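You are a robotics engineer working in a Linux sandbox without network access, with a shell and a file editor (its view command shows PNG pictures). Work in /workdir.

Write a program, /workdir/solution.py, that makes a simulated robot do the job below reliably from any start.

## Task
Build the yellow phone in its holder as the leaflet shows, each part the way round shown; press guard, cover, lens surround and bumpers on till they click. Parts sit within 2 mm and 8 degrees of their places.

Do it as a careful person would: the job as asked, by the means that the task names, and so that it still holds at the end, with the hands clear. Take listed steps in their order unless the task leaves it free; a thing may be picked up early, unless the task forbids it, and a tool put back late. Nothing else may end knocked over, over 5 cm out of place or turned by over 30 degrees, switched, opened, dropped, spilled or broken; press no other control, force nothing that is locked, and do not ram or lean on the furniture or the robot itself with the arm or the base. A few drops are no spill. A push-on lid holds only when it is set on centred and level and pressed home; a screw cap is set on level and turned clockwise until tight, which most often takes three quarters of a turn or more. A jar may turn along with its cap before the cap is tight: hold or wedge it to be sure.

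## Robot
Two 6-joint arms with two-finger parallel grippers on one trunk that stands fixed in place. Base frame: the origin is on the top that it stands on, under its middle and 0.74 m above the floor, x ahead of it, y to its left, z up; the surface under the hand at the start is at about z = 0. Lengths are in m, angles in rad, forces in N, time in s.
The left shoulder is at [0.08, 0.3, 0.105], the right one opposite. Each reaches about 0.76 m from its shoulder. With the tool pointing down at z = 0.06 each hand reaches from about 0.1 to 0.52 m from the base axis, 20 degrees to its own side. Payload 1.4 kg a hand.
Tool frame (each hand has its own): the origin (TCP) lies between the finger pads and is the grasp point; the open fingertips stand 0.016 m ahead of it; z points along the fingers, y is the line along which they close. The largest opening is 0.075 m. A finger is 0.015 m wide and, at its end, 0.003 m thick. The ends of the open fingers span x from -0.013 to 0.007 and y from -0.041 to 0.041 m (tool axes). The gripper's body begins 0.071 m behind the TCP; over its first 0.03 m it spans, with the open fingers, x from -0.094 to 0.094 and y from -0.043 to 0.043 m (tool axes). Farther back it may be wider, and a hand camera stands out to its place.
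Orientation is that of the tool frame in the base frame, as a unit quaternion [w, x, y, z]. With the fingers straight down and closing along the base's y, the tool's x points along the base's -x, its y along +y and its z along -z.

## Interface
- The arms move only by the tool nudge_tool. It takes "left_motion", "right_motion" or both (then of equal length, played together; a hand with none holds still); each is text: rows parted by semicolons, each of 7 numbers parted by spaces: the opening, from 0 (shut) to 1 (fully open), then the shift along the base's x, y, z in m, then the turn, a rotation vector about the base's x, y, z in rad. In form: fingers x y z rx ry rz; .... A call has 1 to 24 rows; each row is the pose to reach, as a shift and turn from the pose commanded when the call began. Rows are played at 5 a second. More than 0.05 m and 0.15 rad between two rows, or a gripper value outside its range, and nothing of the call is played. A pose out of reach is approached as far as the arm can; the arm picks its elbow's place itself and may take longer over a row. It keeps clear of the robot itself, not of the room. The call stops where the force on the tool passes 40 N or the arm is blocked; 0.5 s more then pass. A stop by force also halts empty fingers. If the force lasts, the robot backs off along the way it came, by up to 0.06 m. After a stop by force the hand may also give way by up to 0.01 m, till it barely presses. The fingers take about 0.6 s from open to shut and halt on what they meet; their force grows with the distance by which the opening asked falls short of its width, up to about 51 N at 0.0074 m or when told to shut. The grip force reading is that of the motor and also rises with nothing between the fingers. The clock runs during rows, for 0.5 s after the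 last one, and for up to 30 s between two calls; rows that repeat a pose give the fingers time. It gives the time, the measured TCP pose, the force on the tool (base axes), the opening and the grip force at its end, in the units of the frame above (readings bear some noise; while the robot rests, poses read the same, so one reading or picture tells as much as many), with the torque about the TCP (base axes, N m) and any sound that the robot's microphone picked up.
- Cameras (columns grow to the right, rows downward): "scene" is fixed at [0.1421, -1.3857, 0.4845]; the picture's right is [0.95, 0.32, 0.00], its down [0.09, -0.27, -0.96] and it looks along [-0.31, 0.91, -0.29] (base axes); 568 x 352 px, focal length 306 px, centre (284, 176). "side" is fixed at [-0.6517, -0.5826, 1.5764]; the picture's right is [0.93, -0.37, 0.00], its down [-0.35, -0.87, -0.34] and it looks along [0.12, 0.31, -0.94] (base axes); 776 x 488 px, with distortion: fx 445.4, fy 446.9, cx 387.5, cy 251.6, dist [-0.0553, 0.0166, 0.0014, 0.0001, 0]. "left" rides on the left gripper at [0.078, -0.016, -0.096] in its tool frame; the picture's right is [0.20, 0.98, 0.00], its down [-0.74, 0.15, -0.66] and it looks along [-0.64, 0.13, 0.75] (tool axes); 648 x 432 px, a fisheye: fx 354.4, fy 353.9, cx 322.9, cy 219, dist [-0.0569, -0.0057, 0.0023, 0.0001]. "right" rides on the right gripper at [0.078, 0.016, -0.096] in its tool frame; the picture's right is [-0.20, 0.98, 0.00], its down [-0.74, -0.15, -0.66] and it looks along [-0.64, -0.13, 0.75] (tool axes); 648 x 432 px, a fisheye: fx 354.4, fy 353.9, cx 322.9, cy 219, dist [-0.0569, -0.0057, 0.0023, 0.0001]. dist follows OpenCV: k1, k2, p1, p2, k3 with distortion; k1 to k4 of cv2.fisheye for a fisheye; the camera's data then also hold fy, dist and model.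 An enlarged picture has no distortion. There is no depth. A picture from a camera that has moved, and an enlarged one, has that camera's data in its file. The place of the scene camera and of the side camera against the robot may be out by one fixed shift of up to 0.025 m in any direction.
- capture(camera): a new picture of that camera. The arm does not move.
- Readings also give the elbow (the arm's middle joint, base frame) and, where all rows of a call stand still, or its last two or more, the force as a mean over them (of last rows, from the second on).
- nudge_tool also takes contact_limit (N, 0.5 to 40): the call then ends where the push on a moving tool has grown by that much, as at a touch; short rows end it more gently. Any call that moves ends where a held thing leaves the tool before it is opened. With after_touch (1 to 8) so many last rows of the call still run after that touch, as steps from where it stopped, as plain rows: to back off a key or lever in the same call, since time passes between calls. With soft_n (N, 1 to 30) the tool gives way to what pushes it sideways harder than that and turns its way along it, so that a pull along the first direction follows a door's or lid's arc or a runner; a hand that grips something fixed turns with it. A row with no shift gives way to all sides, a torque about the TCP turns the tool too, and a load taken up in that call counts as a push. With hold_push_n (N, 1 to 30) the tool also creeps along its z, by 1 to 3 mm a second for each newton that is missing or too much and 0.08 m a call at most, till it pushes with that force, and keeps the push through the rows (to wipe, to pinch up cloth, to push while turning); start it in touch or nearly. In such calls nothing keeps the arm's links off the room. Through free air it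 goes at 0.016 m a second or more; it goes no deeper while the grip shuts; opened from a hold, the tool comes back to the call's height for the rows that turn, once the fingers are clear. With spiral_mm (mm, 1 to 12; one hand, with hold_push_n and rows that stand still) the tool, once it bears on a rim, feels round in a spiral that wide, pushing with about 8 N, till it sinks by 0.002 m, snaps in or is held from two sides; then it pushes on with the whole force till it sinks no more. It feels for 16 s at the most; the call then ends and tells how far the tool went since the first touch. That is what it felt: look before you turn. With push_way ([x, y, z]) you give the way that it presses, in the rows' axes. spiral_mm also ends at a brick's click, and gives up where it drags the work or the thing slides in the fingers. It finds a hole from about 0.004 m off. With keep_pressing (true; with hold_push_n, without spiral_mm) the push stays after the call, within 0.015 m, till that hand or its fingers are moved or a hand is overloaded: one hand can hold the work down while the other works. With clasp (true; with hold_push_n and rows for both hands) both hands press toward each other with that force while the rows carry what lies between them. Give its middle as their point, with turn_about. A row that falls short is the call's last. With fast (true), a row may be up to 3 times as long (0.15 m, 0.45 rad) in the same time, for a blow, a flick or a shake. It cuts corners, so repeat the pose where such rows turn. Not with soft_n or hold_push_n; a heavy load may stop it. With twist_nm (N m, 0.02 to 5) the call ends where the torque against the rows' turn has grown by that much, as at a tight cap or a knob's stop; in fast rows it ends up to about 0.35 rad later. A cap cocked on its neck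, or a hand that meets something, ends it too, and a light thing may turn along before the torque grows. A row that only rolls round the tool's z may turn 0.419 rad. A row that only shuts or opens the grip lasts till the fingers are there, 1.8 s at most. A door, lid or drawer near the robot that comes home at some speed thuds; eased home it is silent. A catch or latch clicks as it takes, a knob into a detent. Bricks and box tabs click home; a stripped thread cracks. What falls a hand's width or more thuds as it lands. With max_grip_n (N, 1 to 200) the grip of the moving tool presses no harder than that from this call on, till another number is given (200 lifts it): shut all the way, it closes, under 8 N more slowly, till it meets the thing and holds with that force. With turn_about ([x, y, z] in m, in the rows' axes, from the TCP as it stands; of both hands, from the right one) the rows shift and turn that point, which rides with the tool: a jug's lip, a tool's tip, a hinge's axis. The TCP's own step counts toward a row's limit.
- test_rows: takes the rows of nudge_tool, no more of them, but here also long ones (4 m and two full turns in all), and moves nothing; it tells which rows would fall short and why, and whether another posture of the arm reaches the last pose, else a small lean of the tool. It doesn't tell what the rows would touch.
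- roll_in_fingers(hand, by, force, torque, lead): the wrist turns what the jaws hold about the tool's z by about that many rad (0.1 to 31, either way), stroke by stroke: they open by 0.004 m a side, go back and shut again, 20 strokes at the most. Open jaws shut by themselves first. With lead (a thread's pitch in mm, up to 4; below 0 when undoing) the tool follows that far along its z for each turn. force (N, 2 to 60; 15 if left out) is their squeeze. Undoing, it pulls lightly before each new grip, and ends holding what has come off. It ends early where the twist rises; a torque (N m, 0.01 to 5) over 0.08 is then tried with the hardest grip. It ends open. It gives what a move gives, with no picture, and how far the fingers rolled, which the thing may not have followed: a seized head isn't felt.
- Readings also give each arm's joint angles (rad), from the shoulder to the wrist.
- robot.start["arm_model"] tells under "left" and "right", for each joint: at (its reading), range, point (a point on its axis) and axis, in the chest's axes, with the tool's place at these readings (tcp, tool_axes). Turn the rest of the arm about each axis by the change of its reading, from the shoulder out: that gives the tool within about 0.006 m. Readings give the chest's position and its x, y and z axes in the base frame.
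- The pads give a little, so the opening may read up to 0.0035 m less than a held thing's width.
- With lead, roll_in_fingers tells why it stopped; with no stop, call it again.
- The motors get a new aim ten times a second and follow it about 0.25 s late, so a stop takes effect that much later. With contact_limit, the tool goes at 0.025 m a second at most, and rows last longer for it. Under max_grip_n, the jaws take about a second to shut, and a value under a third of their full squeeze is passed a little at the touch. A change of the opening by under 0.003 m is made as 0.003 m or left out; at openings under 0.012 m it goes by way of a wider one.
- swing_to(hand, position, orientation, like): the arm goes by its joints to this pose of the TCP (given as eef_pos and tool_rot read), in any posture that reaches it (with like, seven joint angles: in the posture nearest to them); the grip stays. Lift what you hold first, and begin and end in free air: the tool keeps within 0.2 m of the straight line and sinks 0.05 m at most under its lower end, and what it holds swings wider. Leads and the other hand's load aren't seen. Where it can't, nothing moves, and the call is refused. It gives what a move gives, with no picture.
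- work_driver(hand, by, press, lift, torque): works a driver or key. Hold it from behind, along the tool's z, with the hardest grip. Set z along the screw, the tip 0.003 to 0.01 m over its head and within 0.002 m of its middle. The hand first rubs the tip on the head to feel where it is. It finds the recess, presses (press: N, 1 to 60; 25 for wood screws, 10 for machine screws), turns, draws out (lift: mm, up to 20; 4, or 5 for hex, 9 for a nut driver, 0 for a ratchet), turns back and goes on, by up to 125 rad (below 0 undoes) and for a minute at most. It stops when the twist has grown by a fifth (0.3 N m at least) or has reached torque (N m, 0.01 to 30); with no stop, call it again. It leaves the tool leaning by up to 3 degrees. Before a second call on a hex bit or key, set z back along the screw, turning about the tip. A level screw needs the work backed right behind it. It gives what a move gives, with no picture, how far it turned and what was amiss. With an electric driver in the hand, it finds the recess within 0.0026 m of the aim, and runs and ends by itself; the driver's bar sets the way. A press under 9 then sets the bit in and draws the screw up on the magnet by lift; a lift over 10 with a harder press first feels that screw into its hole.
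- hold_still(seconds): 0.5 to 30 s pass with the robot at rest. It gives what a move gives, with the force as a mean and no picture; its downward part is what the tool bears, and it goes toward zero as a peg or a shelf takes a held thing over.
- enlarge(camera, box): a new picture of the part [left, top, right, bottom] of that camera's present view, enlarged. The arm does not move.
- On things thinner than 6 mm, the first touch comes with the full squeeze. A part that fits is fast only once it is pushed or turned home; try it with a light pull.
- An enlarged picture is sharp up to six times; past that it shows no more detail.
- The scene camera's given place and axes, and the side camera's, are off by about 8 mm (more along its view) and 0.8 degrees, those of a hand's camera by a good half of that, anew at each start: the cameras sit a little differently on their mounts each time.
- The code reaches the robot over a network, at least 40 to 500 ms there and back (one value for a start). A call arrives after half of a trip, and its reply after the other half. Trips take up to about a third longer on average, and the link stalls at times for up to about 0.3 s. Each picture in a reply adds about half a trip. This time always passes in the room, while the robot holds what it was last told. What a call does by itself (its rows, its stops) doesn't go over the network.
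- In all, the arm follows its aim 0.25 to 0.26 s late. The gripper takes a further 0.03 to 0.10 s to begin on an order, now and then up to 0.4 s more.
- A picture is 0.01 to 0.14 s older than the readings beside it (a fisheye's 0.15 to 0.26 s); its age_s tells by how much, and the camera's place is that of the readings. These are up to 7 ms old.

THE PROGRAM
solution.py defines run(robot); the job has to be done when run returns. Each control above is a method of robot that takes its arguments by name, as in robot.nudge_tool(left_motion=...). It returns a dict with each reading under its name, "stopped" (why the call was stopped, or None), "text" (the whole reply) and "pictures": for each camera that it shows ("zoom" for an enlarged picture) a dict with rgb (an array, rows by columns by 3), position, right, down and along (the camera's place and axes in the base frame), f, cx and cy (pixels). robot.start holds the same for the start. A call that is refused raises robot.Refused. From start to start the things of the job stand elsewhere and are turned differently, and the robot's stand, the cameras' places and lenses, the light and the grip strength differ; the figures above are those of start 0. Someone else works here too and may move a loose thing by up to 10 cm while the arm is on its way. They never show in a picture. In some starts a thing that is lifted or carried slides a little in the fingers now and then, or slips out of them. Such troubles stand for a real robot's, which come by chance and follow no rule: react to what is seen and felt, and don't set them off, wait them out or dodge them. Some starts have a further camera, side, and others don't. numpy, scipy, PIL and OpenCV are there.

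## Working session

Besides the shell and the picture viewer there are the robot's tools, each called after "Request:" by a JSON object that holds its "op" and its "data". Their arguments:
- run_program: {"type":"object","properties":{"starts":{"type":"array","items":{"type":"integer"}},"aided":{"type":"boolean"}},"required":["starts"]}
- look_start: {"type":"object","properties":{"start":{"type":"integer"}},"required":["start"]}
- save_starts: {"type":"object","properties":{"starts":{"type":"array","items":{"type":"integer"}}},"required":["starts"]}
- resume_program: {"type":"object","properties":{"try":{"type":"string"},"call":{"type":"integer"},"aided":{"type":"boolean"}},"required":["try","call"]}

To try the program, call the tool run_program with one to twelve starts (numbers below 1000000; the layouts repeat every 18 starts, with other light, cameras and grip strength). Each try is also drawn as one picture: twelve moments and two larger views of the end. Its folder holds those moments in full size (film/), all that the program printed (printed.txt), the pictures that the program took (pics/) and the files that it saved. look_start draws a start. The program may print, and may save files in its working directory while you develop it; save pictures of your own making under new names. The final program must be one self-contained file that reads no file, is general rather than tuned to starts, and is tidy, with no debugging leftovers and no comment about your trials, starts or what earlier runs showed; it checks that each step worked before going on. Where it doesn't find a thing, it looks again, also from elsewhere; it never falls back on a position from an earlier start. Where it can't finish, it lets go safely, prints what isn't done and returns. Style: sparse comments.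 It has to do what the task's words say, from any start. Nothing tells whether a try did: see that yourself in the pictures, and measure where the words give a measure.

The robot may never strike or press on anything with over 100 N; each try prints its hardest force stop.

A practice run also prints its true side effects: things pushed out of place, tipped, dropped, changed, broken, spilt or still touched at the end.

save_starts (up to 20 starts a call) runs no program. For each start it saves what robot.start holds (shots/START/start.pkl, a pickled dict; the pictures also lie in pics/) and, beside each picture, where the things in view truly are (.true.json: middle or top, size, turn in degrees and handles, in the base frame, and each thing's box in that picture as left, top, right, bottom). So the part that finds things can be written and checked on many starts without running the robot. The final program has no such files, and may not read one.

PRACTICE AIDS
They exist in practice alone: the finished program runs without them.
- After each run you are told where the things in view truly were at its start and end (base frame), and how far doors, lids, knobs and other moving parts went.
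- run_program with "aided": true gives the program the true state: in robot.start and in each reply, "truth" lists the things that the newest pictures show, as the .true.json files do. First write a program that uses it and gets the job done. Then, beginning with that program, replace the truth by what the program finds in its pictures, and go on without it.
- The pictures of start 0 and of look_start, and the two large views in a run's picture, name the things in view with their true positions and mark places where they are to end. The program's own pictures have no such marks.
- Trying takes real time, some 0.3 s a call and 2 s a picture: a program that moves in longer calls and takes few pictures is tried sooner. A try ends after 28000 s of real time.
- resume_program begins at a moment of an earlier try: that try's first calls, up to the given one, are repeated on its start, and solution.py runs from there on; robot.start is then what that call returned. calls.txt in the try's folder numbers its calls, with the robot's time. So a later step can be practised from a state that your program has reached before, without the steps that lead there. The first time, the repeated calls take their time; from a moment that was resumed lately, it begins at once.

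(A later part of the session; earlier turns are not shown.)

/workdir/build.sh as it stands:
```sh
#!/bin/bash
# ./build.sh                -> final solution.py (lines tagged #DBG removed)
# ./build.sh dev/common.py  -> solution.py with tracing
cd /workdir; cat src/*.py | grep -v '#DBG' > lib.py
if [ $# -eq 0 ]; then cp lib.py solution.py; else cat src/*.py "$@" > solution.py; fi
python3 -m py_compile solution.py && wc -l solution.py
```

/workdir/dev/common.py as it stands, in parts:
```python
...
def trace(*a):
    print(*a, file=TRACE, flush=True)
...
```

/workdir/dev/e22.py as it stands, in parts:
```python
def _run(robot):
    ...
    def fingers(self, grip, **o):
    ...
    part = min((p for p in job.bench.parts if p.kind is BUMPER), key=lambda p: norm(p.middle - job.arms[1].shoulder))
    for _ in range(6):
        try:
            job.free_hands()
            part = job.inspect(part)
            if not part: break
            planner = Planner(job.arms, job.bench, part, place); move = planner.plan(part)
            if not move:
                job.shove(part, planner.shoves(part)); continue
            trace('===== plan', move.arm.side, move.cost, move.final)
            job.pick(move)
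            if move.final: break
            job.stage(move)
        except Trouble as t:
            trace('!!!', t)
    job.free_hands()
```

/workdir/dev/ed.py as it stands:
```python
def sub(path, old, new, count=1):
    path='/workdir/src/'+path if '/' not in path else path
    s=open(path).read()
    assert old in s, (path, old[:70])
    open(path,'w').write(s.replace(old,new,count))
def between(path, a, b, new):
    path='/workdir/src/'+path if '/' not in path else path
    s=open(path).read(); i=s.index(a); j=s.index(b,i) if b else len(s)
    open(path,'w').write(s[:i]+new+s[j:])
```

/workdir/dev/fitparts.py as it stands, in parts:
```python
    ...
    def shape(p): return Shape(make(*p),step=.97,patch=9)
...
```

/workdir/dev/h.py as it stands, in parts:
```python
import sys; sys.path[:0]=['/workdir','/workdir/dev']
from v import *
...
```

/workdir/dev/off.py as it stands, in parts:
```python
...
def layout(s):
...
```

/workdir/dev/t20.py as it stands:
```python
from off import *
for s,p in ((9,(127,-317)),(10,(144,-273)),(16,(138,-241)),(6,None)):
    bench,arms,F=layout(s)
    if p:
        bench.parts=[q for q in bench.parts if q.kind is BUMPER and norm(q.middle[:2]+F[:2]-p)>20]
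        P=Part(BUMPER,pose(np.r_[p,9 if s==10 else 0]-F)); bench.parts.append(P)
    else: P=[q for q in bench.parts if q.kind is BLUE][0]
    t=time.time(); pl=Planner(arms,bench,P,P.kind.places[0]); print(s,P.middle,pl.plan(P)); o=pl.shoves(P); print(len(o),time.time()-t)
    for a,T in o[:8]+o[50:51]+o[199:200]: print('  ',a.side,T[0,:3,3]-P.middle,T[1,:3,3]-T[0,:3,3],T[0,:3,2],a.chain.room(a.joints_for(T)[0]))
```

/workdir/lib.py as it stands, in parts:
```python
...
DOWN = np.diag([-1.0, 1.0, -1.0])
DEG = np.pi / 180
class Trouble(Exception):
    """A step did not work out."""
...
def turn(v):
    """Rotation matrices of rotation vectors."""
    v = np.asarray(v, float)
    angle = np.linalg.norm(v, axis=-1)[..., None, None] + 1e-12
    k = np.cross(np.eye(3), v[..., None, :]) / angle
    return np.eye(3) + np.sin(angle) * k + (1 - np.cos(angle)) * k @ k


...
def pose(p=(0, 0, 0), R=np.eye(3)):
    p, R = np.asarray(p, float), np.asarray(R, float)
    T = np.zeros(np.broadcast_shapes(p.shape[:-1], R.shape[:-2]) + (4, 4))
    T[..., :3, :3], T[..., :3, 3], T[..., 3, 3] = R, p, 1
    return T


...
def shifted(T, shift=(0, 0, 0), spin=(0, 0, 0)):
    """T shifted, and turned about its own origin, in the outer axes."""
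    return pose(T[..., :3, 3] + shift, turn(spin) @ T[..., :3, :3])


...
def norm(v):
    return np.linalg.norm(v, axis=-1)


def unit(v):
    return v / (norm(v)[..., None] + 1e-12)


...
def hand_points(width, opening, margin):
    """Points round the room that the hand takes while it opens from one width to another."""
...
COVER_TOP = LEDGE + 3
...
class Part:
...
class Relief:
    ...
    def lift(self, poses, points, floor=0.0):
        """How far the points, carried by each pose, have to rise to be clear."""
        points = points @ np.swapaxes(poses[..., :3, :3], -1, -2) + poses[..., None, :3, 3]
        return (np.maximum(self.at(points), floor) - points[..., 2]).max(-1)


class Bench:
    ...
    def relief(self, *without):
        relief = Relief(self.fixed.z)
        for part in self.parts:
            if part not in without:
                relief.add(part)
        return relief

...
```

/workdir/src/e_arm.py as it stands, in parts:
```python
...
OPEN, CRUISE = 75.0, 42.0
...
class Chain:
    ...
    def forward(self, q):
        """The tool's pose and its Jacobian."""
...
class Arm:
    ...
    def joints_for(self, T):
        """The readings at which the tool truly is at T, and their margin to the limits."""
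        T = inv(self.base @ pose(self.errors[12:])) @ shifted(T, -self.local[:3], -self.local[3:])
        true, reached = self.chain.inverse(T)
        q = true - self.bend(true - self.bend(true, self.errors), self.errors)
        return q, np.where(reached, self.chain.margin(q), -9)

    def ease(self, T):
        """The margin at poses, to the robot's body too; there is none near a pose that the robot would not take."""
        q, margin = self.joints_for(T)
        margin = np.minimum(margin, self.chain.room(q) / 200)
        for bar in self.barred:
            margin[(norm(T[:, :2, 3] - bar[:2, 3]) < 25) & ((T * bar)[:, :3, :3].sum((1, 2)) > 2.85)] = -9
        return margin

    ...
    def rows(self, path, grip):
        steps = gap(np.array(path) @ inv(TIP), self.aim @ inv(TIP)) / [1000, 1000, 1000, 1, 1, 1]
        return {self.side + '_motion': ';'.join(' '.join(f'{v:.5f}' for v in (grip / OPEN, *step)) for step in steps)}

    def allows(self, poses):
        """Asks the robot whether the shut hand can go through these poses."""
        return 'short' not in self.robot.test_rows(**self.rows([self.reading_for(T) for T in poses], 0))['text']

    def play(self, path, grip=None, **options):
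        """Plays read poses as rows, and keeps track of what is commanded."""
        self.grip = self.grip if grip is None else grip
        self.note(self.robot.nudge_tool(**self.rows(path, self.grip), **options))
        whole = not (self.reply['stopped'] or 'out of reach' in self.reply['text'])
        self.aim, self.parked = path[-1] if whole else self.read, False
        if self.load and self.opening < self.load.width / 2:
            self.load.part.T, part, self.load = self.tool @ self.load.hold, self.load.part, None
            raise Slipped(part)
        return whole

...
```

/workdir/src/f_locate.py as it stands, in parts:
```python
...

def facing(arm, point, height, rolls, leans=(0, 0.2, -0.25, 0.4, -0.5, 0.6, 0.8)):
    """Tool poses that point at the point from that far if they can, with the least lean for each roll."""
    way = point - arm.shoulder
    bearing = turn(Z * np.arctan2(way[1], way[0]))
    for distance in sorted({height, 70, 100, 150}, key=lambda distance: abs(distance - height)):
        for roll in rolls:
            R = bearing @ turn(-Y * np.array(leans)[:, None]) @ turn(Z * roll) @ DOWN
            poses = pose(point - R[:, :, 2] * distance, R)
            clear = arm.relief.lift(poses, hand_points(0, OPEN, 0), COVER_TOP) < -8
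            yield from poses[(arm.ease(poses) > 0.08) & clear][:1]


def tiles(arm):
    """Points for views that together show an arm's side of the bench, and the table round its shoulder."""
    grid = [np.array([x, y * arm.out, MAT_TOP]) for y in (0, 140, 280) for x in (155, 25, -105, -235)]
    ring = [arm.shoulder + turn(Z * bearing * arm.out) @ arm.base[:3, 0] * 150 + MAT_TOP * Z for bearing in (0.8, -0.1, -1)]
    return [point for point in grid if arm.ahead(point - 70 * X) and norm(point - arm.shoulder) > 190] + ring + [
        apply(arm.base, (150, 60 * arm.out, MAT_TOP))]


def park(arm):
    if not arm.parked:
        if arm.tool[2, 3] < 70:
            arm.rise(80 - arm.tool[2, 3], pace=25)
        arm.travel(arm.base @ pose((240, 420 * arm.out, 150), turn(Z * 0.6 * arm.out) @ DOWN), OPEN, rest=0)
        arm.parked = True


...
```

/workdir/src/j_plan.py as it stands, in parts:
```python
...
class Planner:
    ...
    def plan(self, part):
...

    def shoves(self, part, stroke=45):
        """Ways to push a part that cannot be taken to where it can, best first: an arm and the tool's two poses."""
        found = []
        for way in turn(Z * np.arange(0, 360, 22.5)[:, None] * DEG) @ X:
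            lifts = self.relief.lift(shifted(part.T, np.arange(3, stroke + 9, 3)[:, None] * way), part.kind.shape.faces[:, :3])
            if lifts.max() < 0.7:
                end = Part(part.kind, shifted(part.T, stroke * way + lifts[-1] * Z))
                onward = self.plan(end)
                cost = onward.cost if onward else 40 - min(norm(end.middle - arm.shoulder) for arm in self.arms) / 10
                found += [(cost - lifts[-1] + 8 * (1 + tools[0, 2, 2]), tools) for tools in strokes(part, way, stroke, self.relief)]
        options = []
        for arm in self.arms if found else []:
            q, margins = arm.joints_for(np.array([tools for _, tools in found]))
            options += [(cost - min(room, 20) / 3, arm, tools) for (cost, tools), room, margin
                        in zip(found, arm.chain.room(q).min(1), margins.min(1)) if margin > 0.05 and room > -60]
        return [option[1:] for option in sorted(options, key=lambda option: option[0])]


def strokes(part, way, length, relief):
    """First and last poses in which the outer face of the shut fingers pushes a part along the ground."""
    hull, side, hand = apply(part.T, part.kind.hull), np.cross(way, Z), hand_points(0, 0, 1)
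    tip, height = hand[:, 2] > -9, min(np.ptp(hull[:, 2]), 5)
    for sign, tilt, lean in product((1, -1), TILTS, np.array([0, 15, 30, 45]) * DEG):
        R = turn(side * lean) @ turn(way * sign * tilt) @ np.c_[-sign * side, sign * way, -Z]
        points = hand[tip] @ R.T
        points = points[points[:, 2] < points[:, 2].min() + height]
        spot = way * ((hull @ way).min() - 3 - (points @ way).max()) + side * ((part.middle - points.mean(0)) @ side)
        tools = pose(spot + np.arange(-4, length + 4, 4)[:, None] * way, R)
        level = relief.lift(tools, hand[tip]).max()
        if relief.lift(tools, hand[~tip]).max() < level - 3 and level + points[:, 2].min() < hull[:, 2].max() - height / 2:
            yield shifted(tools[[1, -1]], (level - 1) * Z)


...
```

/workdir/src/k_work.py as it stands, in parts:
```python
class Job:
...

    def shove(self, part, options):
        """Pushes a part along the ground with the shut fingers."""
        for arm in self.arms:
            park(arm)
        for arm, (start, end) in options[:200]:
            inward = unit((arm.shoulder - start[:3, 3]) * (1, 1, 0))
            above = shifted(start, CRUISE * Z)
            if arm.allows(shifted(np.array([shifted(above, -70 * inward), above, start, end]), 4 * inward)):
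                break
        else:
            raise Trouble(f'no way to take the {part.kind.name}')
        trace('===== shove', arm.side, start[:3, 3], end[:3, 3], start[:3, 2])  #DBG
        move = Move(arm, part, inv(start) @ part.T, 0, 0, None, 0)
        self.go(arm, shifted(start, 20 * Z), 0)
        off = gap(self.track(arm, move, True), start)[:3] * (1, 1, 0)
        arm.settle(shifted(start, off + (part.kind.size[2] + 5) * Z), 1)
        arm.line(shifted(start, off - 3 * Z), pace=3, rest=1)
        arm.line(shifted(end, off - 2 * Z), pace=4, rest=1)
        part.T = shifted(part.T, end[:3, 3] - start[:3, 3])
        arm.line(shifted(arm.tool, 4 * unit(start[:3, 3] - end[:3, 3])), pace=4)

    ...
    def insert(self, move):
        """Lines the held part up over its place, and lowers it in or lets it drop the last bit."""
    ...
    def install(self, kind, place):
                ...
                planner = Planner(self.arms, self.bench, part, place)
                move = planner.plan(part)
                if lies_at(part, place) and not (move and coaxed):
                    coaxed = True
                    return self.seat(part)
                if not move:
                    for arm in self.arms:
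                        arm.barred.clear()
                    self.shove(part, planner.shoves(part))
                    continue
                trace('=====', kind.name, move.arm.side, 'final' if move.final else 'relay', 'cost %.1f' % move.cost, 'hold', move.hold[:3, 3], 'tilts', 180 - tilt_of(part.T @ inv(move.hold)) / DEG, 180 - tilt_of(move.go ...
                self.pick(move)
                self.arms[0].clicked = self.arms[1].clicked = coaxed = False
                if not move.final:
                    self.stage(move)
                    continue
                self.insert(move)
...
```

```bash
cd /workdir && cat > /tmp/ed1.py <<'EOF'
import sys; sys.path.insert(0,'/workdir/dev')
from ed import *
between('f_locate.py','def facing(','def tiles(','''def facing(arm, point, height, rolls, leans=(0, 0.2, -0.25, 0.4, -0.5, 0.6, 0.8)):
    """Tool poses that point at the point from that far, with the least lean for each roll; then lesser ones."""
    way = point - arm.shoulder
    bearing = turn(Z * np.arctan2(way[1], way[0]))
    distances = sorted({height, 70, 100, 150}, key=lambda distance: abs(distance - height))
    for distance, beyond, roll in product(distances, (0, 25), rolls):
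        R = bearing @ turn(-Y * np.array(leans)[:, None]) @ turn(Z * roll) @ DOWN
        poses = pose(point + beyond * bearing[:, 0] - R[:, :, 2] * distance, R)
        clear = arm.relief.lift(poses, hand_points(0, OPEN, 0), COVER_TOP) < -8
        yield from poses[(arm.ease(poses) > 0.08) & clear][:1]


''')
between('e_arm.py','    def allows(','    def play(','''    def allows(self, poses):
        """Asks the robot whether the shut hand can go through these poses."""
        q, margins = self.joints_for(poses)
        return margins.min() > 0 and 'short' not in self.robot.test_rows(**self.rows(self.chain.forward(q)[0], 0))['text']

''')
between('j_plan.py','    def shoves(','def strokes(','''    def shoves(self, arm, part, stroke=45):
        """Ways to push a part that cannot be taken to where it can, best first, as the tool's first and last pose."""
        found = []
        for way in turn(Z * np.arange(0, 360, 22.5)[:, None] * DEG) @ X:
            lifts = self.relief.lift(shifted(part.T, np.arange(3, stroke + 9, 3)[:, None] * way), part.kind.shape.faces[:, :3])
            if lifts.max() < 0.7:
                end = Part(part.kind, shifted(part.T, stroke * way + lifts[-1] * Z))
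                onward = self.plan(end)
                cost = (onward.cost if onward else 40 - norm(end.middle - arm.shoulder) / 10) - lifts[-1]
                for tools in strokes(part, way, stroke, self.relief):
                    q, margins = arm.joints_for(tools)
                    room = arm.chain.room(q).min()
                    if margins.min() > 0.05 and room > -60:
                        found.append((cost + 8 * (1 + tools[0, 2, 2]) - min(room, 20) / 3, tools))
        return [tools for _, tools in sorted(found, key=lambda option: option[0])]


''')
between('k_work.py','    def shove(',"        trace('===== shove'",'''    def shove(self, part, planner):
        """Pushes a part along the ground with the shut fingers."""
        arm = min(self.arms, key=lambda arm: norm(part.middle - arm.shoulder))
        park(arm)
        for start, end in planner.shoves(arm, part)[:200]:
            inward = unit((arm.shoulder - start[:3, 3]) * (1, 1, 0))
            above = shifted(start, CRUISE * Z)
            if arm.allows(shifted(np.array([shifted(above, -70 * inward), above, start, end]), 4 * inward)):
                break
        else:
            raise Trouble(f'no way to take the {part.kind.name}')
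''')
sub('k_work.py','self.shove(part, planner.shoves(part))','self.shove(part, planner)')
sub('/workdir/dev/e22.py','job.shove(part, planner.shoves(part))','job.shove(part, planner)')
sub('/workdir/dev/t20.py',"o=pl.shoves(P)","a=arms[1]; o=pl.shoves(a,P)")
sub('/workdir/dev/t20.py',"for a,T in o[:8]","for T in o[:4]")
EOF
python3 /tmp/ed1.py && ./build.sh && cd dev && python3 t20.py && cat > t21.py <<'EOF'
from off import *
bench,arms,F=layout(9); a=arms[1]
for y in range(-400,-180,20):
    print(y, ' '.join(''.join(str(min(9,len(list(facing(a,np.array([x,y,3.])-F,55,r))))) for r in ((0,.7,-.7),(1.3,1.8,.7),(-1.3,-1.8,-.7))) for x in range(110,200,15)))
EOF
python3 t21.py
```

```text
2105 solution.pyTraceback (most recent call last):
  File "/workdir/dev/t20.py", line 3, in <module>
    bench,arms,F=layout(s)
                 ~~~~~~^^^
  File "/workdir/dev/off.py", line 38, in layout
    robot=types.SimpleNamespace(start=pickle.load(open(f'shots/{s}/start.pkl','rb')))
                                                  ~~~~^^^^^^^^^^^^^^^^^^^^^^^^^^^^^
FileNotFoundError: [Errno 2] No such file or directory: 'shots/9/start.pkl'
python3.13: can't open file '/workdir/dev/t21.py': [Errno 2] No such file or directory
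```

```bash
cd /workdir && python3 dev/t20.py && cat > dev/t21.py <<'EOF'
from off import *
bench,arms,F=layout(9); a=arms[1]
for y in range(-400,-180,20):
    print(y, ' '.join(''.join(str(min(9,len(list(facing(a,np.array([x,y,3.])-F,55,r))))) for r in ((0,.7,-.7),(1.3,1.8,.7),(-1.3,-1.8,-.7))) for x in range(110,200,15)))
EOF
python3 dev/t21.py
```

```text
9 [-243. -257.    3.] None
315 51.10677766799927
   right [-14.45  -0.04  -0.31] [44.35 18.37  0.  ] [-0.21  0.52 -0.83] [-36.01  -3.81]
   right [-14.18  -0.7   -0.7 ] [44.35 18.37  0.  ] [-0.19  0.46 -0.87] [-38.53  -5.61]
   right [-13.35  -5.58  -0.31] [33.94 33.94  0.  ] [-0.4   0.4  -0.83] [-31.11  -5.31]
   right [-6.64 11.21 -2.18] [ 18.37 -44.35   0.  ] [-0.25 -0.11 -0.96] [-42.41 -14.05]
   right [-11.91  -5.9   -0.42] [33.94 33.94  0.  ] [-0.12  0.45 -0.88] [-54.97 -34.24]
   right [10.52  9.53 -0.7 ] [-44.35 -18.37   0.  ] [-0.19  0.46 -0.87] [-21.75 -50.08]
10 [-126. -213.   12.] None
630 50.90616488456726
   right [-10.19 -10.25  -0.31] [18.37 44.35  0.  ] [-0.52  0.21 -0.83] [-12.    15.19]
   right [ -5.5  -13.32  -0.31] [ 0. 48.  0.] [-0.56  0.   -0.83] [-11.05  10.98]
   right [-14.45   0.04  -0.31] [ 44.35 -18.37   0.  ] [-0.21 -0.52 -0.83] [-16.2   15.61]
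   right [ -9.53 -10.52  -0.7 ] [18.37 44.35  0.  ] [-0.46  0.19 -0.87] [-16.78  13.07]
   right [-11.47  -5.04  -4.  ] [44.35 18.37  0.  ] [ 0.  0. -1.] [-42.12   5.73]
   right [ -1.28 -12.85  -3.08] [ 0. 48.  0.] [-0.14  0.   -0.99] [-57.2  -9.7]
16 [-232. -131.    3.] <lib.Move object at 0x7f169483cef0>
643 44.398075103759766
   right [-13.32  -5.5   -0.31] [48.  0.  0.] [ 0.   -0.56 -0.83] [-8.56 25.14]
   right [-13.32  -4.78  -0.7 ] [48.  0.  0.] [ 0.   -0.5  -0.87] [-10.93  23.34]
   right [-13.32  -3.88  -1.32] [48.  0.  0.] [ 0.   -0.41 -0.91] [-14.78  20.45]
   right [ -3.88 -13.32  -1.32] [ 0. 48.  0.] [-0.41  0.   -0.91] [-16.74  18.61]
   right [-11.73  -4.42  -3.08] [44.35 18.37  0.  ] [-0.05  0.13 -0.99] [-34.2  13.2]
   right [  3.75 -12.41  -3.08] [-18.37  44.35   0.  ] [-0.13 -0.05 -0.99] [-52.94 -10.31]
6 [ 50. 258.   6.] None
29 11.234959840774536
   right [-3.59 -9.87  4.69] [18.37 44.35  0.  ] [ 0.27  0.65 -0.71] [142.97 148.3 ]
   right [-7.25 -6.6   4.69] [33.94 33.94  0.  ] [ 0.5   0.5  -0.71] [165.98 195.92]
   right [ -4.91 -10.02   5.34] [18.37 44.35  0.  ] [ 0.14  0.7  -0.7 ] [157.32 160.79]
   right [ -3.62 -10.56   5.34] [18.37 44.35  0.  ] [ 0.4   0.59 -0.7 ] [173.88 181.27]
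-400 999 999 999 999 999 999
-380 988 999 999 999 999 999
-360 966 988 988 999 999 999
-340 522 833 988 999 999 999
-320 422 522 988 988 999 999
-300 211 522 966 988 999 999
-280 422 522 988 988 999 999
-260 522 833 988 999 999 999
-240 855 988 988 999 999 999
-220 966 999 999 999 999 999
-200 989 999 999 999 999 999
```

```bash
cd /workdir && ./build.sh dev/common.py dev/e22.py
```

```text
2206 solution.py
```

Request:
{"op": "run_program", "data": {"starts": [9,10,16,27]}}

```text
start 9: the program ran to its end; ended at 487 s after 1139 calls; force stops 0; side effects: none; picture: runs/027_start9/film.png
truly, at the start (base frame, m): large camera module middle [0.391, 0.186, 0.013], turned -47.0 degrees; blue camera module middle [0.38, 0.234, 0.004], turned -143.0 degrees; red earpiece middle [0.282, 0.119, 0.012], turned -119.0 degrees; black loudspeaker middle [0.356, -0.163, 0.013], turned 37.0 degrees; green port board middle [0.365, -0.23, 0.018], turned -90.0 degrees; green logic board middle [0.45, 0.075, 0.018], turned -90.0 degrees; orange-banded battery middle [0.489, -0.201, 0.013], turned -131.0 degrees; white board guard middle [0.45, 0.145, 0.018], turned -90.0 degrees; ribbed back cover middle [0.48, -0.06, 0.019], turned -90.0 degrees; silver lens surround middle [0.465, -0.275, 0.018], turned -90.0 degrees; orange corner bumper middle [0.27, -0.349, 0.003], turned 11.0 degrees; orange corner bumper middle [0.263, -0.304, 0.012], turned -22.0 degrees; purple screen cloth middle [0.467, 0.408, 0.014], its own corners [[0.36, 0.452, 0.009], [0.376, 0.429, 0.001], [0.546, 0.384, 0.001], [0.541, 0.49, 0.001]], 36% lying open; yellow polishing cloth middle [0.458, -0.489, 0.016], its own corners [[0.453, -0.492, 0.001], [0.412, -0.581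, 0.002], [0.473, -0.597, 0.009], [0.538, -0.372, 0.003]], 36% lying open; yellow phone frame middle [0.37, -0.06, 0.016], turned -90.0 degrees; blue work board middle [0.38, -0.06, 0.009], turned -90.0 degrees
truly, at the end (base frame, m): large camera module middle [0.391, 0.186, 0.013], turned -47.0 degrees; red earpiece middle [0.282, 0.119, 0.012], turned -119.0 degrees; vibration motor middle [0.248, 0.116, 0.012], turned 144.0 degrees; black loudspeaker middle [0.356, -0.163, 0.013], turned 37.0 degrees; green port board middle [0.365, -0.23, 0.018], turned -90.0 degrees; green logic board middle [0.45, 0.075, 0.018], turned -90.0 degrees; orange-banded battery middle [0.489, -0.201, 0.013], turned -131.0 degrees; white board guard middle [0.45, 0.145, 0.018], turned -90.0 degrees; ribbed back cover middle [0.48, -0.06, 0.019], turned -90.0 degrees; silver lens surround middle [0.465, -0.275, 0.018], turned -90.0 degrees; orange corner bumper middle [0.127, -0.317, 0.003], turned -70.0 degrees; orange corner bumper middle [0.27, -0.349, 0.003], turned 11.0 degrees; orange corner bumper middle [0.263, -0.304, 0.012], turned -22.0 degrees; purple screen cloth middle [0.467, 0.408, 0.014], its own corners [[0.36, 0.452, 0.009], [0.376, 0.429, 0.001], [0.546, 0.384, 0.001], [0.541, 0.49, 0.001]], 36% lying open; yellow polishing cloth middle [0.458, -0.489, 0.016], its own corners [[0.453, -0.492, 0.001], [0.412, -0.581, 0.002], [0.473, -0.597, 0.009], [0.538, -0.372, 0.003]], 36% lying open; grey work board middle [0.42, -0.325, -0.156], turned -90.0 degrees

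start 10: the program ran to its end; ended at 194 s after 123 calls; force stops 0; side effects: none; picture: runs/027_start10/film.png
truly, at the start (base frame, m): large camera module middle [0.279, 0.188, 0.013], turned -92.0 degrees; blue camera module middle [0.433, -0.064, 0.013], turned 161.0 degrees; selfie camera module middle [0.392, 0.094, 0.012], turned 5.0 degrees; black loudspeaker middle [0.434, -0.261, 0.013], turned -75.0 degrees; green port board middle [0.265, -0.23, 0.018], turned -90.0 degrees; green logic board middle [0.35, 0.075, 0.018], turned -90.0 degrees; orange-banded battery middle [0.425, -0.182, 0.013], turned -101.0 degrees; white board guard middle [0.35, 0.145, 0.018], turned -90.0 degrees; ribbed back cover middle [0.38, -0.06, 0.019], turned -90.0 degrees; silver lens surround middle [0.365, -0.275, 0.018], turned -90.0 degrees; purple screen cloth middle [0.367, 0.408, 0.014], its own corners [[0.26, 0.452, 0.009], [0.276, 0.429, 0.001], [0.446, 0.384, 0.001], [0.441, 0.49, 0.001]], 36% lying open; yellow polishing cloth middle [0.358, -0.489, 0.016], its own corners [[0.353, -0.492, 0.001], [0.312, -0.581, 0.002], [0.373, -0.597, 0.009], [0.438, -0.372, 0.003]], 36% lying open; blue work board middle [0.28, -0.06, 0.009], turned -90.0 degrees; yellow phone frame middle [0.27, -0.06, 0.016], turned -90.0 degrees; grey work board middle [0.32, -0.325, -0.156], turned -90.0 degrees; phone building leaflet middle [0.575, -0.06, 0.133], turned -90.0 degrees
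truly, at the end (base frame, m): large camera module middle [0.279, 0.188, 0.013], turned -92.0 degrees; blue camera module middle [0.433, -0.064, 0.013], turned 161.0 degrees; selfie camera module middle [0.392, 0.094, 0.012], turned 5.0 degrees; red earpiece middle [0.219, 0.054, 0.012], turned -54.0 degrees; vibration motor middle [0.15, 0.138, 0.012], turned 47.0 degrees; black loudspeaker middle [0.434, -0.261, 0.013], turned -75.0 degrees; green port board middle [0.265, -0.23, 0.018], turned -90.0 degrees; green logic board middle [0.35, 0.075, 0.018], turned -90.0 degrees; orange-banded battery middle [0.425, -0.182, 0.013], turned -101.0 degrees; white board guard middle [0.35, 0.145, 0.018], turned -90.0 degrees; ribbed back cover middle [0.38, -0.06, 0.019], turned -90.0 degrees; silver lens surround middle [0.365, -0.275, 0.018], turned -90.0 degrees; orange corner bumper middle [0.136, 0.061, 0.012], turned 110.0 degrees; orange corner bumper middle [0.144, -0.273, 0.012], turned 84.0 degrees; orange corner bumper middle [0.135, -0.188, 0.012], turned 60.0 degrees; orange corner bumper middle [0.187, -0.007, 0.012], turned 148.0 degrees

start 16: the program ran to its end; ended at 322 s after 160 calls; force stops 0; side effects: none; picture: runs/027_start16/film.png
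truly, at the start (base frame, m): large camera module middle [0.544, -0.142, 0.01], turned -59.0 degrees; blue camera module middle [0.562, -0.109, 0.004], turned 168.0 degrees; selfie camera module middle [0.514, 0.109, 0.012], turned 18.0 degrees; vibration motor middle [0.296, -0.212, 0.012], turned -147.0 degrees; black loudspeaker middle [0.414, -0.301, 0.013], turned 48.0 degrees; green port board middle [0.365, -0.28, 0.018], turned -90.0 degrees; green logic board middle [0.45, 0.025, 0.018], turned -90.0 degrees; orange-banded battery middle [0.496, -0.272, 0.013], turned 180.0 degrees; white board guard middle [0.45, 0.095, 0.018], turned -90.0 degrees; ribbed back cover middle [0.48, -0.11, 0.019], turned -90.0 degrees; silver lens surround middle [0.465, -0.325, 0.018], turned -90.0 degrees; orange corner bumper middle [0.235, -0.261, 0.012], turned -32.0 degrees; orange corner bumper middle [0.261, -0.234, 0.012], turned -132.0 degrees; purple screen cloth middle [0.467, 0.358, 0.014], its own corners [[0.36, 0.402, 0.009], [0.376, 0.379, 0.001], [0.546, 0.334, 0.001], [0.541, 0.44, 0.001]], 36% lying open; yellow phone frame middle [0.37, -0.11, 0.016], turned -90.0 degrees; blue work board middle [0.38, -0.11, 0.009], turned -90.0 degrees
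truly, at the end (base frame, m): large camera module middle [0.544, -0.142, 0.01], turned -59.0 degrees; blue camera module middle [0.562, -0.109, 0.004], turned 168.0 degrees; selfie camera module middle [0.514, 0.109, 0.012], turned 18.0 degrees; red earpiece middle [0.228, -0.172, 0.012], turned -135.0 degrees; vibration motor middle [0.296, -0.212, 0.012], turned -147.0 degrees; black loudspeaker middle [0.414, -0.301, 0.013], turned 48.0 degrees; green port board middle [0.365, -0.28, 0.018], turned -90.0 degrees; green logic board middle [0.45, 0.025, 0.018], turned -90.0 degrees; orange-banded battery middle [0.496, -0.272, 0.013], turned 180.0 degrees; white board guard middle [0.45, 0.095, 0.018], turned -90.0 degrees; ribbed back cover middle [0.48, -0.11, 0.019], turned -90.0 degrees; silver lens surround middle [0.465, -0.325, 0.018], turned -90.0 degrees; orange corner bumper middle [0.285, -0.063, 0.012], turned -75.0 degrees; orange corner bumper middle [0.235, -0.261, 0.012], turned -32.0 degrees; orange corner bumper middle [0.261, -0.234, 0.012], turned -132.0 degrees; yellow phone frame middle [0.37, -0.11, 0.016], turned -90.0 degrees

start 27: the program ran to its end; ended at 980 s after 1146 calls; force stops 0; side effects: none; picture: runs/027_start27/film.png
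truly, at the start (base frame, m): large camera module middle [0.391, 0.186, 0.013], turned -47.0 degrees; blue camera module middle [0.38, 0.234, 0.004], turned -143.0 degrees; red earpiece middle [0.282, 0.119, 0.012], turned -119.0 degrees; black loudspeaker middle [0.356, -0.163, 0.013], turned 37.0 degrees; green port board middle [0.365, -0.23, 0.018], turned -90.0 degrees; green logic board middle [0.45, 0.075, 0.018], turned -90.0 degrees; orange-banded battery middle [0.489, -0.201, 0.013], turned -131.0 degrees; white board guard middle [0.45, 0.145, 0.018], turned -90.0 degrees; ribbed back cover middle [0.48, -0.06, 0.019], turned -90.0 degrees; silver lens surround middle [0.465, -0.275, 0.018], turned -90.0 degrees; orange corner bumper middle [0.27, -0.349, 0.003], turned 11.0 degrees; orange corner bumper middle [0.263, -0.304, 0.012], turned -22.0 degrees; purple screen cloth middle [0.467, 0.408, 0.014], its own corners [[0.36, 0.452, 0.009], [0.376, 0.429, 0.001], [0.546, 0.384, 0.001], [0.541, 0.49, 0.001]], 36% lying open; yellow polishing cloth middle [0.458, -0.489, 0.016], its own corners [[0.453, -0.492, 0.001], [0.412, -0.581, 0.002], [0.473, -0.597, 0.009], [0.538, -0.372, 0.003]], 36% lying open; yellow phone frame middle [0.37, -0.06, 0.016], turned -90.0 degrees; blue work board middle [0.38, -0.06, 0.009], turned -90.0 degrees
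truly, at the end (base frame, m): red earpiece middle [0.282, 0.119, 0.012], turned -119.0 degrees; vibration motor middle [0.248, 0.116, 0.012], turned 144.0 degrees; black loudspeaker middle [0.356, -0.163, 0.013], turned 37.0 degrees; green port board middle [0.365, -0.23, 0.018], turned -90.0 degrees; green logic board middle [0.45, 0.075, 0.018], turned -90.0 degrees; orange-banded battery middle [0.489, -0.201, 0.013], turned -131.0 degrees; ribbed back cover middle [0.48, -0.06, 0.019], turned -90.0 degrees; silver lens surround middle [0.465, -0.275, 0.018], turned -90.0 degrees; orange corner bumper middle [0.127, -0.317, 0.003], turned -70.0 degrees; orange corner bumper middle [0.27, -0.349, 0.003], turned 11.0 degrees; orange corner bumper middle [0.263, -0.304, 0.012], turned -22.0 degrees; purple screen cloth middle [0.467, 0.408, 0.014], its own corners [[0.36, 0.452, 0.009], [0.376, 0.429, 0.001], [0.546, 0.384, 0.001], [0.541, 0.49, 0.001]], 36% lying open; yellow polishing cloth middle [0.458, -0.489, 0.016], its own corners [[0.453, -0.492, 0.001], [0.412, -0.581, 0.002], [0.473, -0.597, 0.009], [0.538, -0.372, 0.003]], 36% lying open; blue pressure bar middle [0.355, -0.468, -0.151], turned -90.0 degrees; blue pressure bar middle [0.355, -0.523, -0.151], turned -90.0 degrees; blue pressure bar middle [0.355, -0.578, -0.151], turned -90.0 degrees
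```

```bash
cd /workdir && for s in 9 10 16 27; do echo "## $s"; sed -n '/inspect bumper/,$p' runs/027_start$s/trace.txt | grep -v '  rig' | grep -v '^\.[0-9]* [lr] [0-9]*  .*op 75.0  $' | cut -c1-200 | head -70; done
```

```text
## 9
  inspect bumper [-245.6 -256.7    2.9] t0 y-9 w316 sh0.74 su0.94
  [pic 23 inspect]
  even 0.93 facing 0.97
!!! no way to take the bumper
  inspect bumper [-245.5 -255.9    2.9] t0 y-1 w296 sh0.73 su0.88
  [pic 24 inspect]
  even 0.96 facing 0.95
!!! no way to take the bumper
  inspect bumper [-245.5 -256.1    2.9] t0 y-4 w295 sh0.73 su0.88
  [pic 25 inspect]
  even 0.96 facing 0.95
!!! no way to take the bumper
  inspect bumper [-245.4 -256.     2.9] t0 y12 w300 sh0.73 su0.89
  [pic 26 inspect]
  even 0.96 facing 0.95
!!! no way to take the bumper
  inspect bumper [-245.6 -255.6    3. ] t0 y14 w311 sh0.73 su0.91
  [pic 27 inspect]
  even 0.95 facing 0.95
!!! no way to take the bumper
  inspect bumper [-245.7 -255.7    3. ] t0 y-1 w307 sh0.73 su0.90
  [pic 28 inspect]
  even 0.96 facing 0.95
!!! no way to take the bumper
END real 719 s, cpu 361 s, 279 MB
## 10
  inspect bumper [-115.8 -179.9   12. ] t0 y-7 w243 sh0.69 su0.94
  [pic 18 inspect]
  even 0.99 facing 1.00
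===== plan right 4.065693187285688 True
.133 r 7  [-119.9 -179.4   42.2] off [ 0.1 -0.  -0.2] [ 0.1 -0.  -0.5] F [ 0.4 -0.4  1. ] op 16.7  
.134 r 3  [-118.9 -178.6   31.6] off [-1.  -0.9 -0.7] [ 0.   0.1 -0.1] F [0.4 0.2 1.1] op 16.7  
  track bumper [-115.8 -179.8   12. ] t0 y-7 w216 sh0.67 su0.87 [-0.04  0.12 -0.  ] [-0.   -0.   -0.27]
  [pic 19 track]
.136 r 2  [-118.7 -179.1   24.4] off [-1.2 -0.2 -0.5] [-0.2  0.  -0.1] F [ 0.3 -0.1 -0.3] op 16.7  
.139 r 16  [-120.1 -179.3   23.3] off [0.2 0.1 0.6] [-0.2 -0.1 -0. ] F [-0.6 -0.1  0.7] op 16.7  
  track bumper [-115.9 -179.7   12. ] t0 y-7 w163 sh0.59 su0.75 [-0.03  0.01 -0.  ] [-0.  -0.  -0.1]
  [pic 20 track]
.141 r 4  [-119.3 -179.3   13.6] off [-0.7  0.1 -0.7] [-0.3  0.1  0. ] F [ 0.1 -0.2  0.5] op 16.7  
.145 r 16  [-120.3 -179.4   13.7] off [ 0.4  0.1 -0.7] [ 0.3 -0.3 -0.1] F [ 0.3 -0.2 -0.1] op 16.7  
.149 r 16  [-119.  -179.    12.9] off [-0.9 -0.2  0. ] [ 0.2 -0.1 -0.1] F [ 0.2 -0.6  1. ] op 16.7  
.153 r 16  [-119.2 -180.1   12.8] off [-0.7  0.8  0.2] [ 0.1  0.3 -0.3] F [ 2.1 -0.2  1.1] op 16.7  
.156 r 16  [-119.8 -178.7   13. ] off [-0.2 -0.5 -0.1] [-0.3 -0.   0. ] F [-0.2 -0.1  0. ] op 16.7  
  track bumper [-115.8 -179.8   12. ] t0 y-7 w202 sh0.53 su0.85 [ 0.05 -0.05 -0.  ] [ 0.   -0.   -0.02]
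  [pic 21 track]
  miss [ 0.07 -0.02  0.19]
.158 r 2 {'max_grip_n': 200} [-120.1 -179.3   13.1] off [ 0.2 -0.5 -0.1] [-0.1 -0.  -0.2] F [ 0.2 -0.4 -0.1] op 6.5 BROKEN ['stopped in row 1 (right hand): the held thing left the tool; the commanded 
  EXP 7.5 6.5 23.0
.159 r 2 {'max_grip_n': 200} [-120.1 -179.5   13.3] off [ 0.   0.2 -0.2] [-0.   0.   0.1] F [-0.2 -0.1 -0.6] op 20.3  
  EXP 20 20.299999999999997 0.0
.160 r 2 {'max_grip_n': 200} [-120.1 -179.6   13.3] off [-0.1  0.4 -0.2] [-0.   0.   0.2] F [ 0.1 -0.4  0.2] op 6.3 BROKEN ['stopped in row 2 (right hand): the held thing left the tool; the commanded 
  EXP 6.5 6.3 22.9
.161 r 2 {'max_grip_n': 200} [-120.1 -179.5   13.3] off [ 0.  -0.1  0. ] [ 0.   0.  -0.1] F [-0.3  0.5 -0.2] op 20.2  
  EXP 20 20.2 0.1
.162 r 2 {'max_grip_n': 200} [-120.1 -179.5   13.3] off [ 0.1 -0.1  0. ] [ 0.   0.  -0.1] F [ 0.8  0.8 -1. ] op 6.1  
  EXP 5.5 6.1000000000000005 26.3
.164 r 2 {'max_grip_n': 200} [-120.2 -179.5   13.3] off [ 0.1 -0.1  0. ] [0. 0. 0.] F [0.  0.3 0.3] op 20.2  
  EXP 20 20.2 0.0
.166 r 2 {'max_grip_n': 200} [-120.2 -179.5   13.3] off [ 0.1 -0.1  0. ] [0. 0. 0.] F [-0.5  0.  -0.8] op 6.3  
  EXP 4.5 6.3 22.8
.167 r 2 {'max_grip_n': 200} [-120.2 -179.5   13.3] off [ 0.1 -0.1  0. ] [0. 0. 0.] F [-0.4  0.6  0. ] op 20.3  
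  EXP 20 20.299999999999997 0.1
.168 r 2 {'max_grip_n': 200} [-120.1 -179.5   13.3] off [ 0.1 -0.1  0. ] [ 0.  -0.1  0. ] F [0.8 1.  0.5] op 6.1 BROKEN ['stopped in row 2 (right hand): the held thing left the tool; the commanded pos
  EXP 6.5 6.1000000000000005 28.1
.169 r 2 {'max_grip_n': 5} [-120.1 -179.5   13.3] off [0. 0. 0.] [ 0.1  0.  -0. ] F [ 0.1 -0.9 -0.7] op 7.6  
  EXP shut 5 7.6 8.1
.170 r 2  [-120.1 -179.5   13.3] off [0. 0. 0.] [ 0.1  0.  -0. ] F [1.4 0.1 0.1] op 7.6  
  EXP shut 5 7.6 8.1
.171 r 2 {'max_grip_n': 8} [-120.1 -179.5   13.3] off [0. 0. 0.] [ 0.1  0.  -0. ] F [ 0.7 -0.4 -0.5] op 7.6  
  EXP shut 8 7.6 8.1
.172 r 2  [-120.1 -179.5   13.3] off [0. 0. 0.] [ 0.1  0.  -0. ] F [ 0.   1.5 -0.9] op 7.6  
  EXP shut 8 7.6 7.7
.173 r 2 {'max_grip_n': 12} [-120.1 -179.5   13.3] off [0. 0. 0.] [ 0.1  0.  -0. ] F [-0.9 -0.2  0.3] op 7.6  
  EXP shut 12 7.6 8.4
.174 r 2  [-120.1 -179.5   13.3] off [0. 0. 0.] [ 0.1  0.  -0. ] F [-0.8  0.1 -0.1] op 7.6  
  EXP shut 12 7.6 7.7
.175 r 2 {'max_grip_n': 200} [-120.1 -179.6   13.3] off [0.  0.1 0. ] [ 0.1  0.  -0. ] F [-0.5 -0.4 -0.2] op 19.6  
.176 r 2  [-120.1 -179.6   13.3] off [0.  0.1 0. ] [ 0.1  0.  -0. ] F [ 0.5  0.4 -0.5] op 6.5 BROKEN ['stopped in row 2 (right hand): the held thing left the tool; the commanded pose is now the measur
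.178 r 2 {'max_grip_n': 5} [-120.1 -179.6   13.3] off [0. 0. 0.] [0. 0. 0.] F [ 0.1  0.3 -0.8] op 7.7  
.178 r 2  [-120.1 -179.6   13.3] off [0. 0. 0.] [0. 0. 0.] F [-0.3  0.   0.5] op 7.7  
  held 7.7 10.45
.180 r 3  [-121.  -180.3   19.6] off [0.9 0.6 1.7] [-0.  -0.2  0. ] F [ 0.5 -0.6 -0.4] op 7.7  
.181 r 2  [-122.2 -180.9   41.2] off [1.2 0.6 0.8] [-0.1 -0.1 -0. ] F [ 0.  -0.2 -0.3] op 7.7  
.183 r 9  [-86.6  54.5  43.7] off [ 0.3 -0.  -1.8] [-0.4  0.5 -0.3] F [ 0.4 -0.5  1.2] op 7.7  
.184 r 3  [-85.3  55.2  30.6] off [-0.9 -0.7 -2.4] [-0.3  0.4 -0.1] F [0.  0.9 0.5] op 7.7  
  slide bumper [-78.7  53.8  27.2] t3 y-7 w15 sh0.13 su0.47 [0.21 0.04 0.19] [0.34 2.89 0.01]
  in hand bumper [-78.9  53.7  27. ] t0 y-7 w12 sh0.14 su0.33 [-0.17 -0.02 -0.05] [-0.    0.02 -0.01]
  [pic 22 in hand]
.189 r 16  [-86.5  54.1  16.9] off [0.1 0.4 0.9] [ 0.1  0.2 -0.1] F [ 0.   0.1 -0.2] op 7.7  
.190 r 5  [-85.9  54.7  16.1] off [-0.5 -0.1 -1.6] [-0.2  0.5 -0.1] F [-0.1  1.2 -0.9] op 7.7  
.191 r 2 {'max_grip_n': 200} [-86.2  53.9  14.8] off [-0.3  0.7 -0.2] [ 0.   0.1 -0.1] F [-0.6  0.5 -0.1] op 12.8  
.192 r 2  [-86.2  53.9  14.8] off [-0.3  0.7 -0.2] [ 0.   0.1 -0.1] F [ 0.1  0.  -0.2] op 12.8  
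.194 r 5  [-87.4  51.8  26.7] off [1.3 2.1 2.2] [ 0.4 -0.4  0. ] F [ 0.9  2.4 -1.4] op 12.8  
END real 187 s, cpu 47 s, 275 MB
## 16
  inspect bumper [-233.8 -132.7    3. ] t0 y-12 w315 sh0.76 su0.93
  [pic 23 inspect]
  even 0.98 facing 0.97
===== shove right [-237.68 -146.1     1.68] [-237.68  -98.1     1.68] [-0.41  0.   -0.91]
.223 r 7  [-236.3 -146.8   41.9] off [-1.4  0.7  0.2] [ 0.   0.  -0.2] F [ 0.5 -0.8  0.3] op 0.0  
.225 r 4  [-236.8 -146.5   21.2] off [-0.9  0.4  0.5] [ 0.1  0.2 -0.1] F [-1.7  0.   0.9] op 0.0  
  track bumper [-235. -132.    3.] t0 y-12 w297 sh0.74 su0.94 [-1.18  0.7  -0.  ] [-0.   -0.   -0.47]
  [pic 24 track]
.229 r 16  [-239.  -144.8   12.2] off [ 0.  -0.6  0.4] [ 0.1  0.  -0.1] F [ 0.9 -0.2 -0.2] op 0.0  
.231 r 6  [-238.4 -145.1    2.1] off [-0.6 -0.2 -3.4] [ 0.   0.3 -0.1] F [-0.2 -1.   3.9] op 0.0  
.235 r 14  [-244.5 -106.3    2.7] off [ 5.7  8.9 -2.8] [ 1.7 -0.9 -0.8] F [-0.5 -2.3  0.7] op 0.0  
.237 r 4  [-245.2 -109.6    2.9] off [ 0.7 -0.7 -0.2] [-0.1 -0.2 -0.1] F [ 0.4  1.1 -0.6] op 0.0  
.238 r 2 {'max_grip_n': 200} [-245.2 -109.5    2.9] off [ 0.7 -0.8 -0.2] [-0.  -0.2 -0. ] F [-0.6  0.4  1.2] op 0.0  
.240 r 7  [-245.3 -108.4   41. ] off [0.2 0.  1. ] [ 0.1  0.  -0.2] F [ 0.3 -1.3 -0.5] op 0.0  
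.243 r 9  [-223.3  -61.8   50.8] off [1.3 0.7 0.4] [-0.1  0.1  0.2] F [-1.  -1.1 -0.8] op 74.5  
.244 r 2  [-223.4  -61.8   50.8] off [1.5 0.7 0.4] [-0.1 -0.   0.3] F [-0.4  0.   0.3] op 74.5  
  inspect bumper [-234.5  -99.5    3. ] t0 y1 w239 sh0.74 su0.82
  [pic 25 inspect]
  even 0.98 facing 0.98
===== plan right 2.8045393411589226 True
.249 r 9  [-237.2 -100.3   41.5] off [-0.4  0.7  0.5] [-0.1  0.1 -0.2] F [0.2 0.6 0.6] op 20.2  
.251 r 4  [-236.8  -99.1   20.6] off [-0.8 -0.4  0. ] [-0.2  0.   0.1] F [0.2 0.2 0.6] op 20.2  
  track bumper [-235.5  -98.7    3. ] t0 y0 w276 sh0.74 su0.84 [-1.06  0.83 -0.  ] [-0.   -0.   -0.36]
  [pic 26 track]
.253 r 2  [-237.7  -99.4   13.9] off [-0.9  0.7 -0.2] [-0.2  0.3 -0.5] F [-0.3 -0.3  1.2] op 20.2  
.257 r 16  [-239.3  -98.8   12.7] off [0.7 0.1 0.9] [ 0.  -0.2  0.1] F [0.4 0.9 0.3] op 20.2  
.261 r 16  [-239.3  -98.7   14.3] off [ 0.7 -0.  -0.7] [-0.1 -0.1 -0. ] F [-1.4  0.3 -0.5] op 20.2  
  track bumper [-235.4  -98.6    3. ] t0 y0 w275 sh0.75 su0.84 [ 0.08  0.09 -0.  ] [-0.   -0.   -0.02]
  [pic 27 track]
.263 r 4  [-237.9  -98.5    3.1] off [-0.6 -0.1 -0.5] [-0.2  0.1  0. ] F [-0.3  0.8  0.4] op 20.2  
.265 r 5  [-238.1  -97.9    1.5] off [-0.4 -0.7 -5. ] [-0.2  0.1 -0. ] F [-0.1 -0.3  5.9] op 20.2  
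  ground 0.07096379362086158
.269 r 16  [-238.9  -98.4    2.6] off [ 0.3 -0.2  0. ] [-0.1 -0.1  0.1] F [ 1.  -0.5  0.1] op 20.2  
  track bumper [-235.8  -98.6    3. ] t0 y0 w288 sh0.70 su0.88 [-0.34  0.08 -0.  ] [ 0.   -0.    0.02]
  [pic 28 track]
  miss [ 0.01 -0.13 -0.04]
.271 r 2 {'max_grip_n': 200} [-239.3  -98.8    2.9] off [ 0.8  0.1 -0.3] [ 0.  -0.3  0.1] F [-0.6 -0.2  0.4] op 8.1  
  EXP 7.5 8.1 6.4
.273 r 2 {'max_grip_n': 200} [-238.5  -98.6    3. ] off [-0.  -0.  -0.3] [-0.   0.   0.1] F [ 0.9  0.  -0.1] op 19.9  
  EXP 20 19.900000000000002 0.1
.274 r 2 {'max_grip_n': 200} [-238.5  -98.6    3. ] off [-0.  -0.  -0.3] [-0.   0.   0.1] F [ 0.3  0.1 -1.1] op 7.6  
  EXP 6.5 7.6 8.7
.276 r 2 {'max_grip_n': 200} [-238.5  -98.6    3. ] off [-0.  -0.  -0.3] [-0.   0.   0.1] F [ 0.4 -0.3  0.9] op 19.6  
  EXP 20 19.599999999999998 0.1
.277 r 2 {'max_grip_n': 200} [-238.6  -97.9    3.5] off [-0.  -0.8 -0.9] [-0.2 -0.1  0.1] F [-0.2 -0.2  0.7] op 7.3  
  EXP 5.5 7.3 10.5
.278 r 2 {'max_grip_n': 200} [-238.6  -97.9    3.6] off [-0.  -0.8 -1. ] [-0.2 -0.1  0.1] F [-0.3  0.5  0.1] op 20.4  
  EXP 20 20.400000000000002 0.0
.280 r 2 {'max_grip_n': 200} [-238.4  -98.     3.6] off [-0.2 -0.6 -1. ] [-0.3 -0.1  0.2] F [-0.3 -0.2 -0.3] op 5.9  
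  EXP 4.5 5.8999999999999995 38.0
.281 r 2 {'max_grip_n': 200} [-238.5  -98.     3.6] off [-0.1 -0.7 -1. ] [-0.3 -0.1  0.1] F [ 0.4 -1.   0. ] op 19.6  
  EXP 20 19.599999999999998 0.1
.282 r 2 {'max_grip_n': 200} [-238.7  -98.2    3.7] off [ 0.1 -0.5 -1.1] [-0.2 -0.1  0.1] F [ 0.3  0.  -0.3] op 6.2 BROKEN ['stopped in row 2 (right hand): the held thing left the tool; the commanded 
  EXP 6.5 6.2 23.0
.284 r 2 {'max_grip_n': 5} [-238.7  -98.2    3.7] off [0. 0. 0.] [0. 0. 0.] F [-0.1 -0.1  0.1] op 7.8  
  EXP shut 5 7.8 6.7
.285 r 2  [-238.7  -98.2    3.7] off [0. 0. 0.] [0. 0. 0.] F [-0.3  0.5 -0.6] op 7.8  
  EXP shut 5 7.8 6.6
.286 r 2 {'max_grip_n': 8} [-238.7  -98.2    3.7] off [0. 0. 0.] [0. 0. 0.] F [ 0.   0.5 -0.2] op 7.8  
  EXP shut 8 7.8 7.1
.287 r 2  [-238.7  -98.2    3.7] off [0. 0. 0.] [0. 0. 0.] F [-0.5 -0.5  0.1] op 7.8  
  EXP shut 8 7.8 6.2
.289 r 2 {'max_grip_n': 12} [-238.7  -98.2    3.7] off [0. 0. 0.] [0. 0. 0.] F [0.  0.2 0.3] op 6.7  
  EXP shut 12 6.7 14.7
.290 r 2  [-238.7  -98.2    3.7] off [0. 0. 0.] [0. 0. 0.] F [ 0.8 -0.1 -0.9] op 6.7  
  EXP shut 12 6.7 14.9
.292 r 2 {'max_grip_n': 200} [-238.7  -98.2    3.7] off [0. 0. 0.] [0. 0. 0.] F [ 0.3 -0.4  0. ] op 19.6  
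.294 r 2  [-238.8  -98.1    4.2] off [ 0.1 -0.1 -0.5] [-0.1 -0.1 -0.1] F [ 0.9 -0.1  1. ] op 8.4 BROKEN ['stopped in row 2 (right hand): the held thing left the tool; the commanded pose is now the mea
.295 r 2 {'max_grip_n': 5} [-238.8  -98.1    4.1] off [0.  0.  0.1] [-0.1  0.1 -0.1] F [-0.3  0.4 -0.3] op 6.2  
.296 r 2  [-238.8  -98.1    4.1] off [0.  0.  0.1] [-0.1  0.1 -0.1] F [ 0.3 -0.4  0.2] op 6.2  
## 27
  inspect bumper [-245.2 -256.7    2.9] t0 y-9 w283 sh0.74 su0.86
  [pic 23 inspect]
  even 0.95 facing 0.97
!!! no way to take the bumper
  inspect bumper [-245.2 -256.1    3. ] t0 y-9 w306 sh0.73 su0.91
  [pic 24 inspect]
  even 0.96 facing 0.95
!!! no way to take the bumper
  inspect bumper [-245.  -256.1    2.9] t0 y17 w309 sh0.72 su0.91
  [pic 25 inspect]
  even 0.97 facing 0.95
!!! no way to take the bumper
  inspect bumper [-245.2 -256.2    2.9] t0 y-4 w286 sh0.73 su0.88
  [pic 26 inspect]
  even 0.96 facing 0.95
!!! no way to take the bumper
  inspect bumper [-245.1 -256.     2.9] t0 y-4 w300 sh0.72 su0.90
  [pic 27 inspect]
  even 0.97 facing 0.95
!!! no way to take the bumper
  inspect bumper [-244.8 -256.     3. ] t0 y-9 w314 sh0.74 su0.91
  [pic 28 inspect]
  even 0.97 facing 0.95
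!!! no way to take the bumper
END real 864 s, cpu 365 s, 281 MB
```

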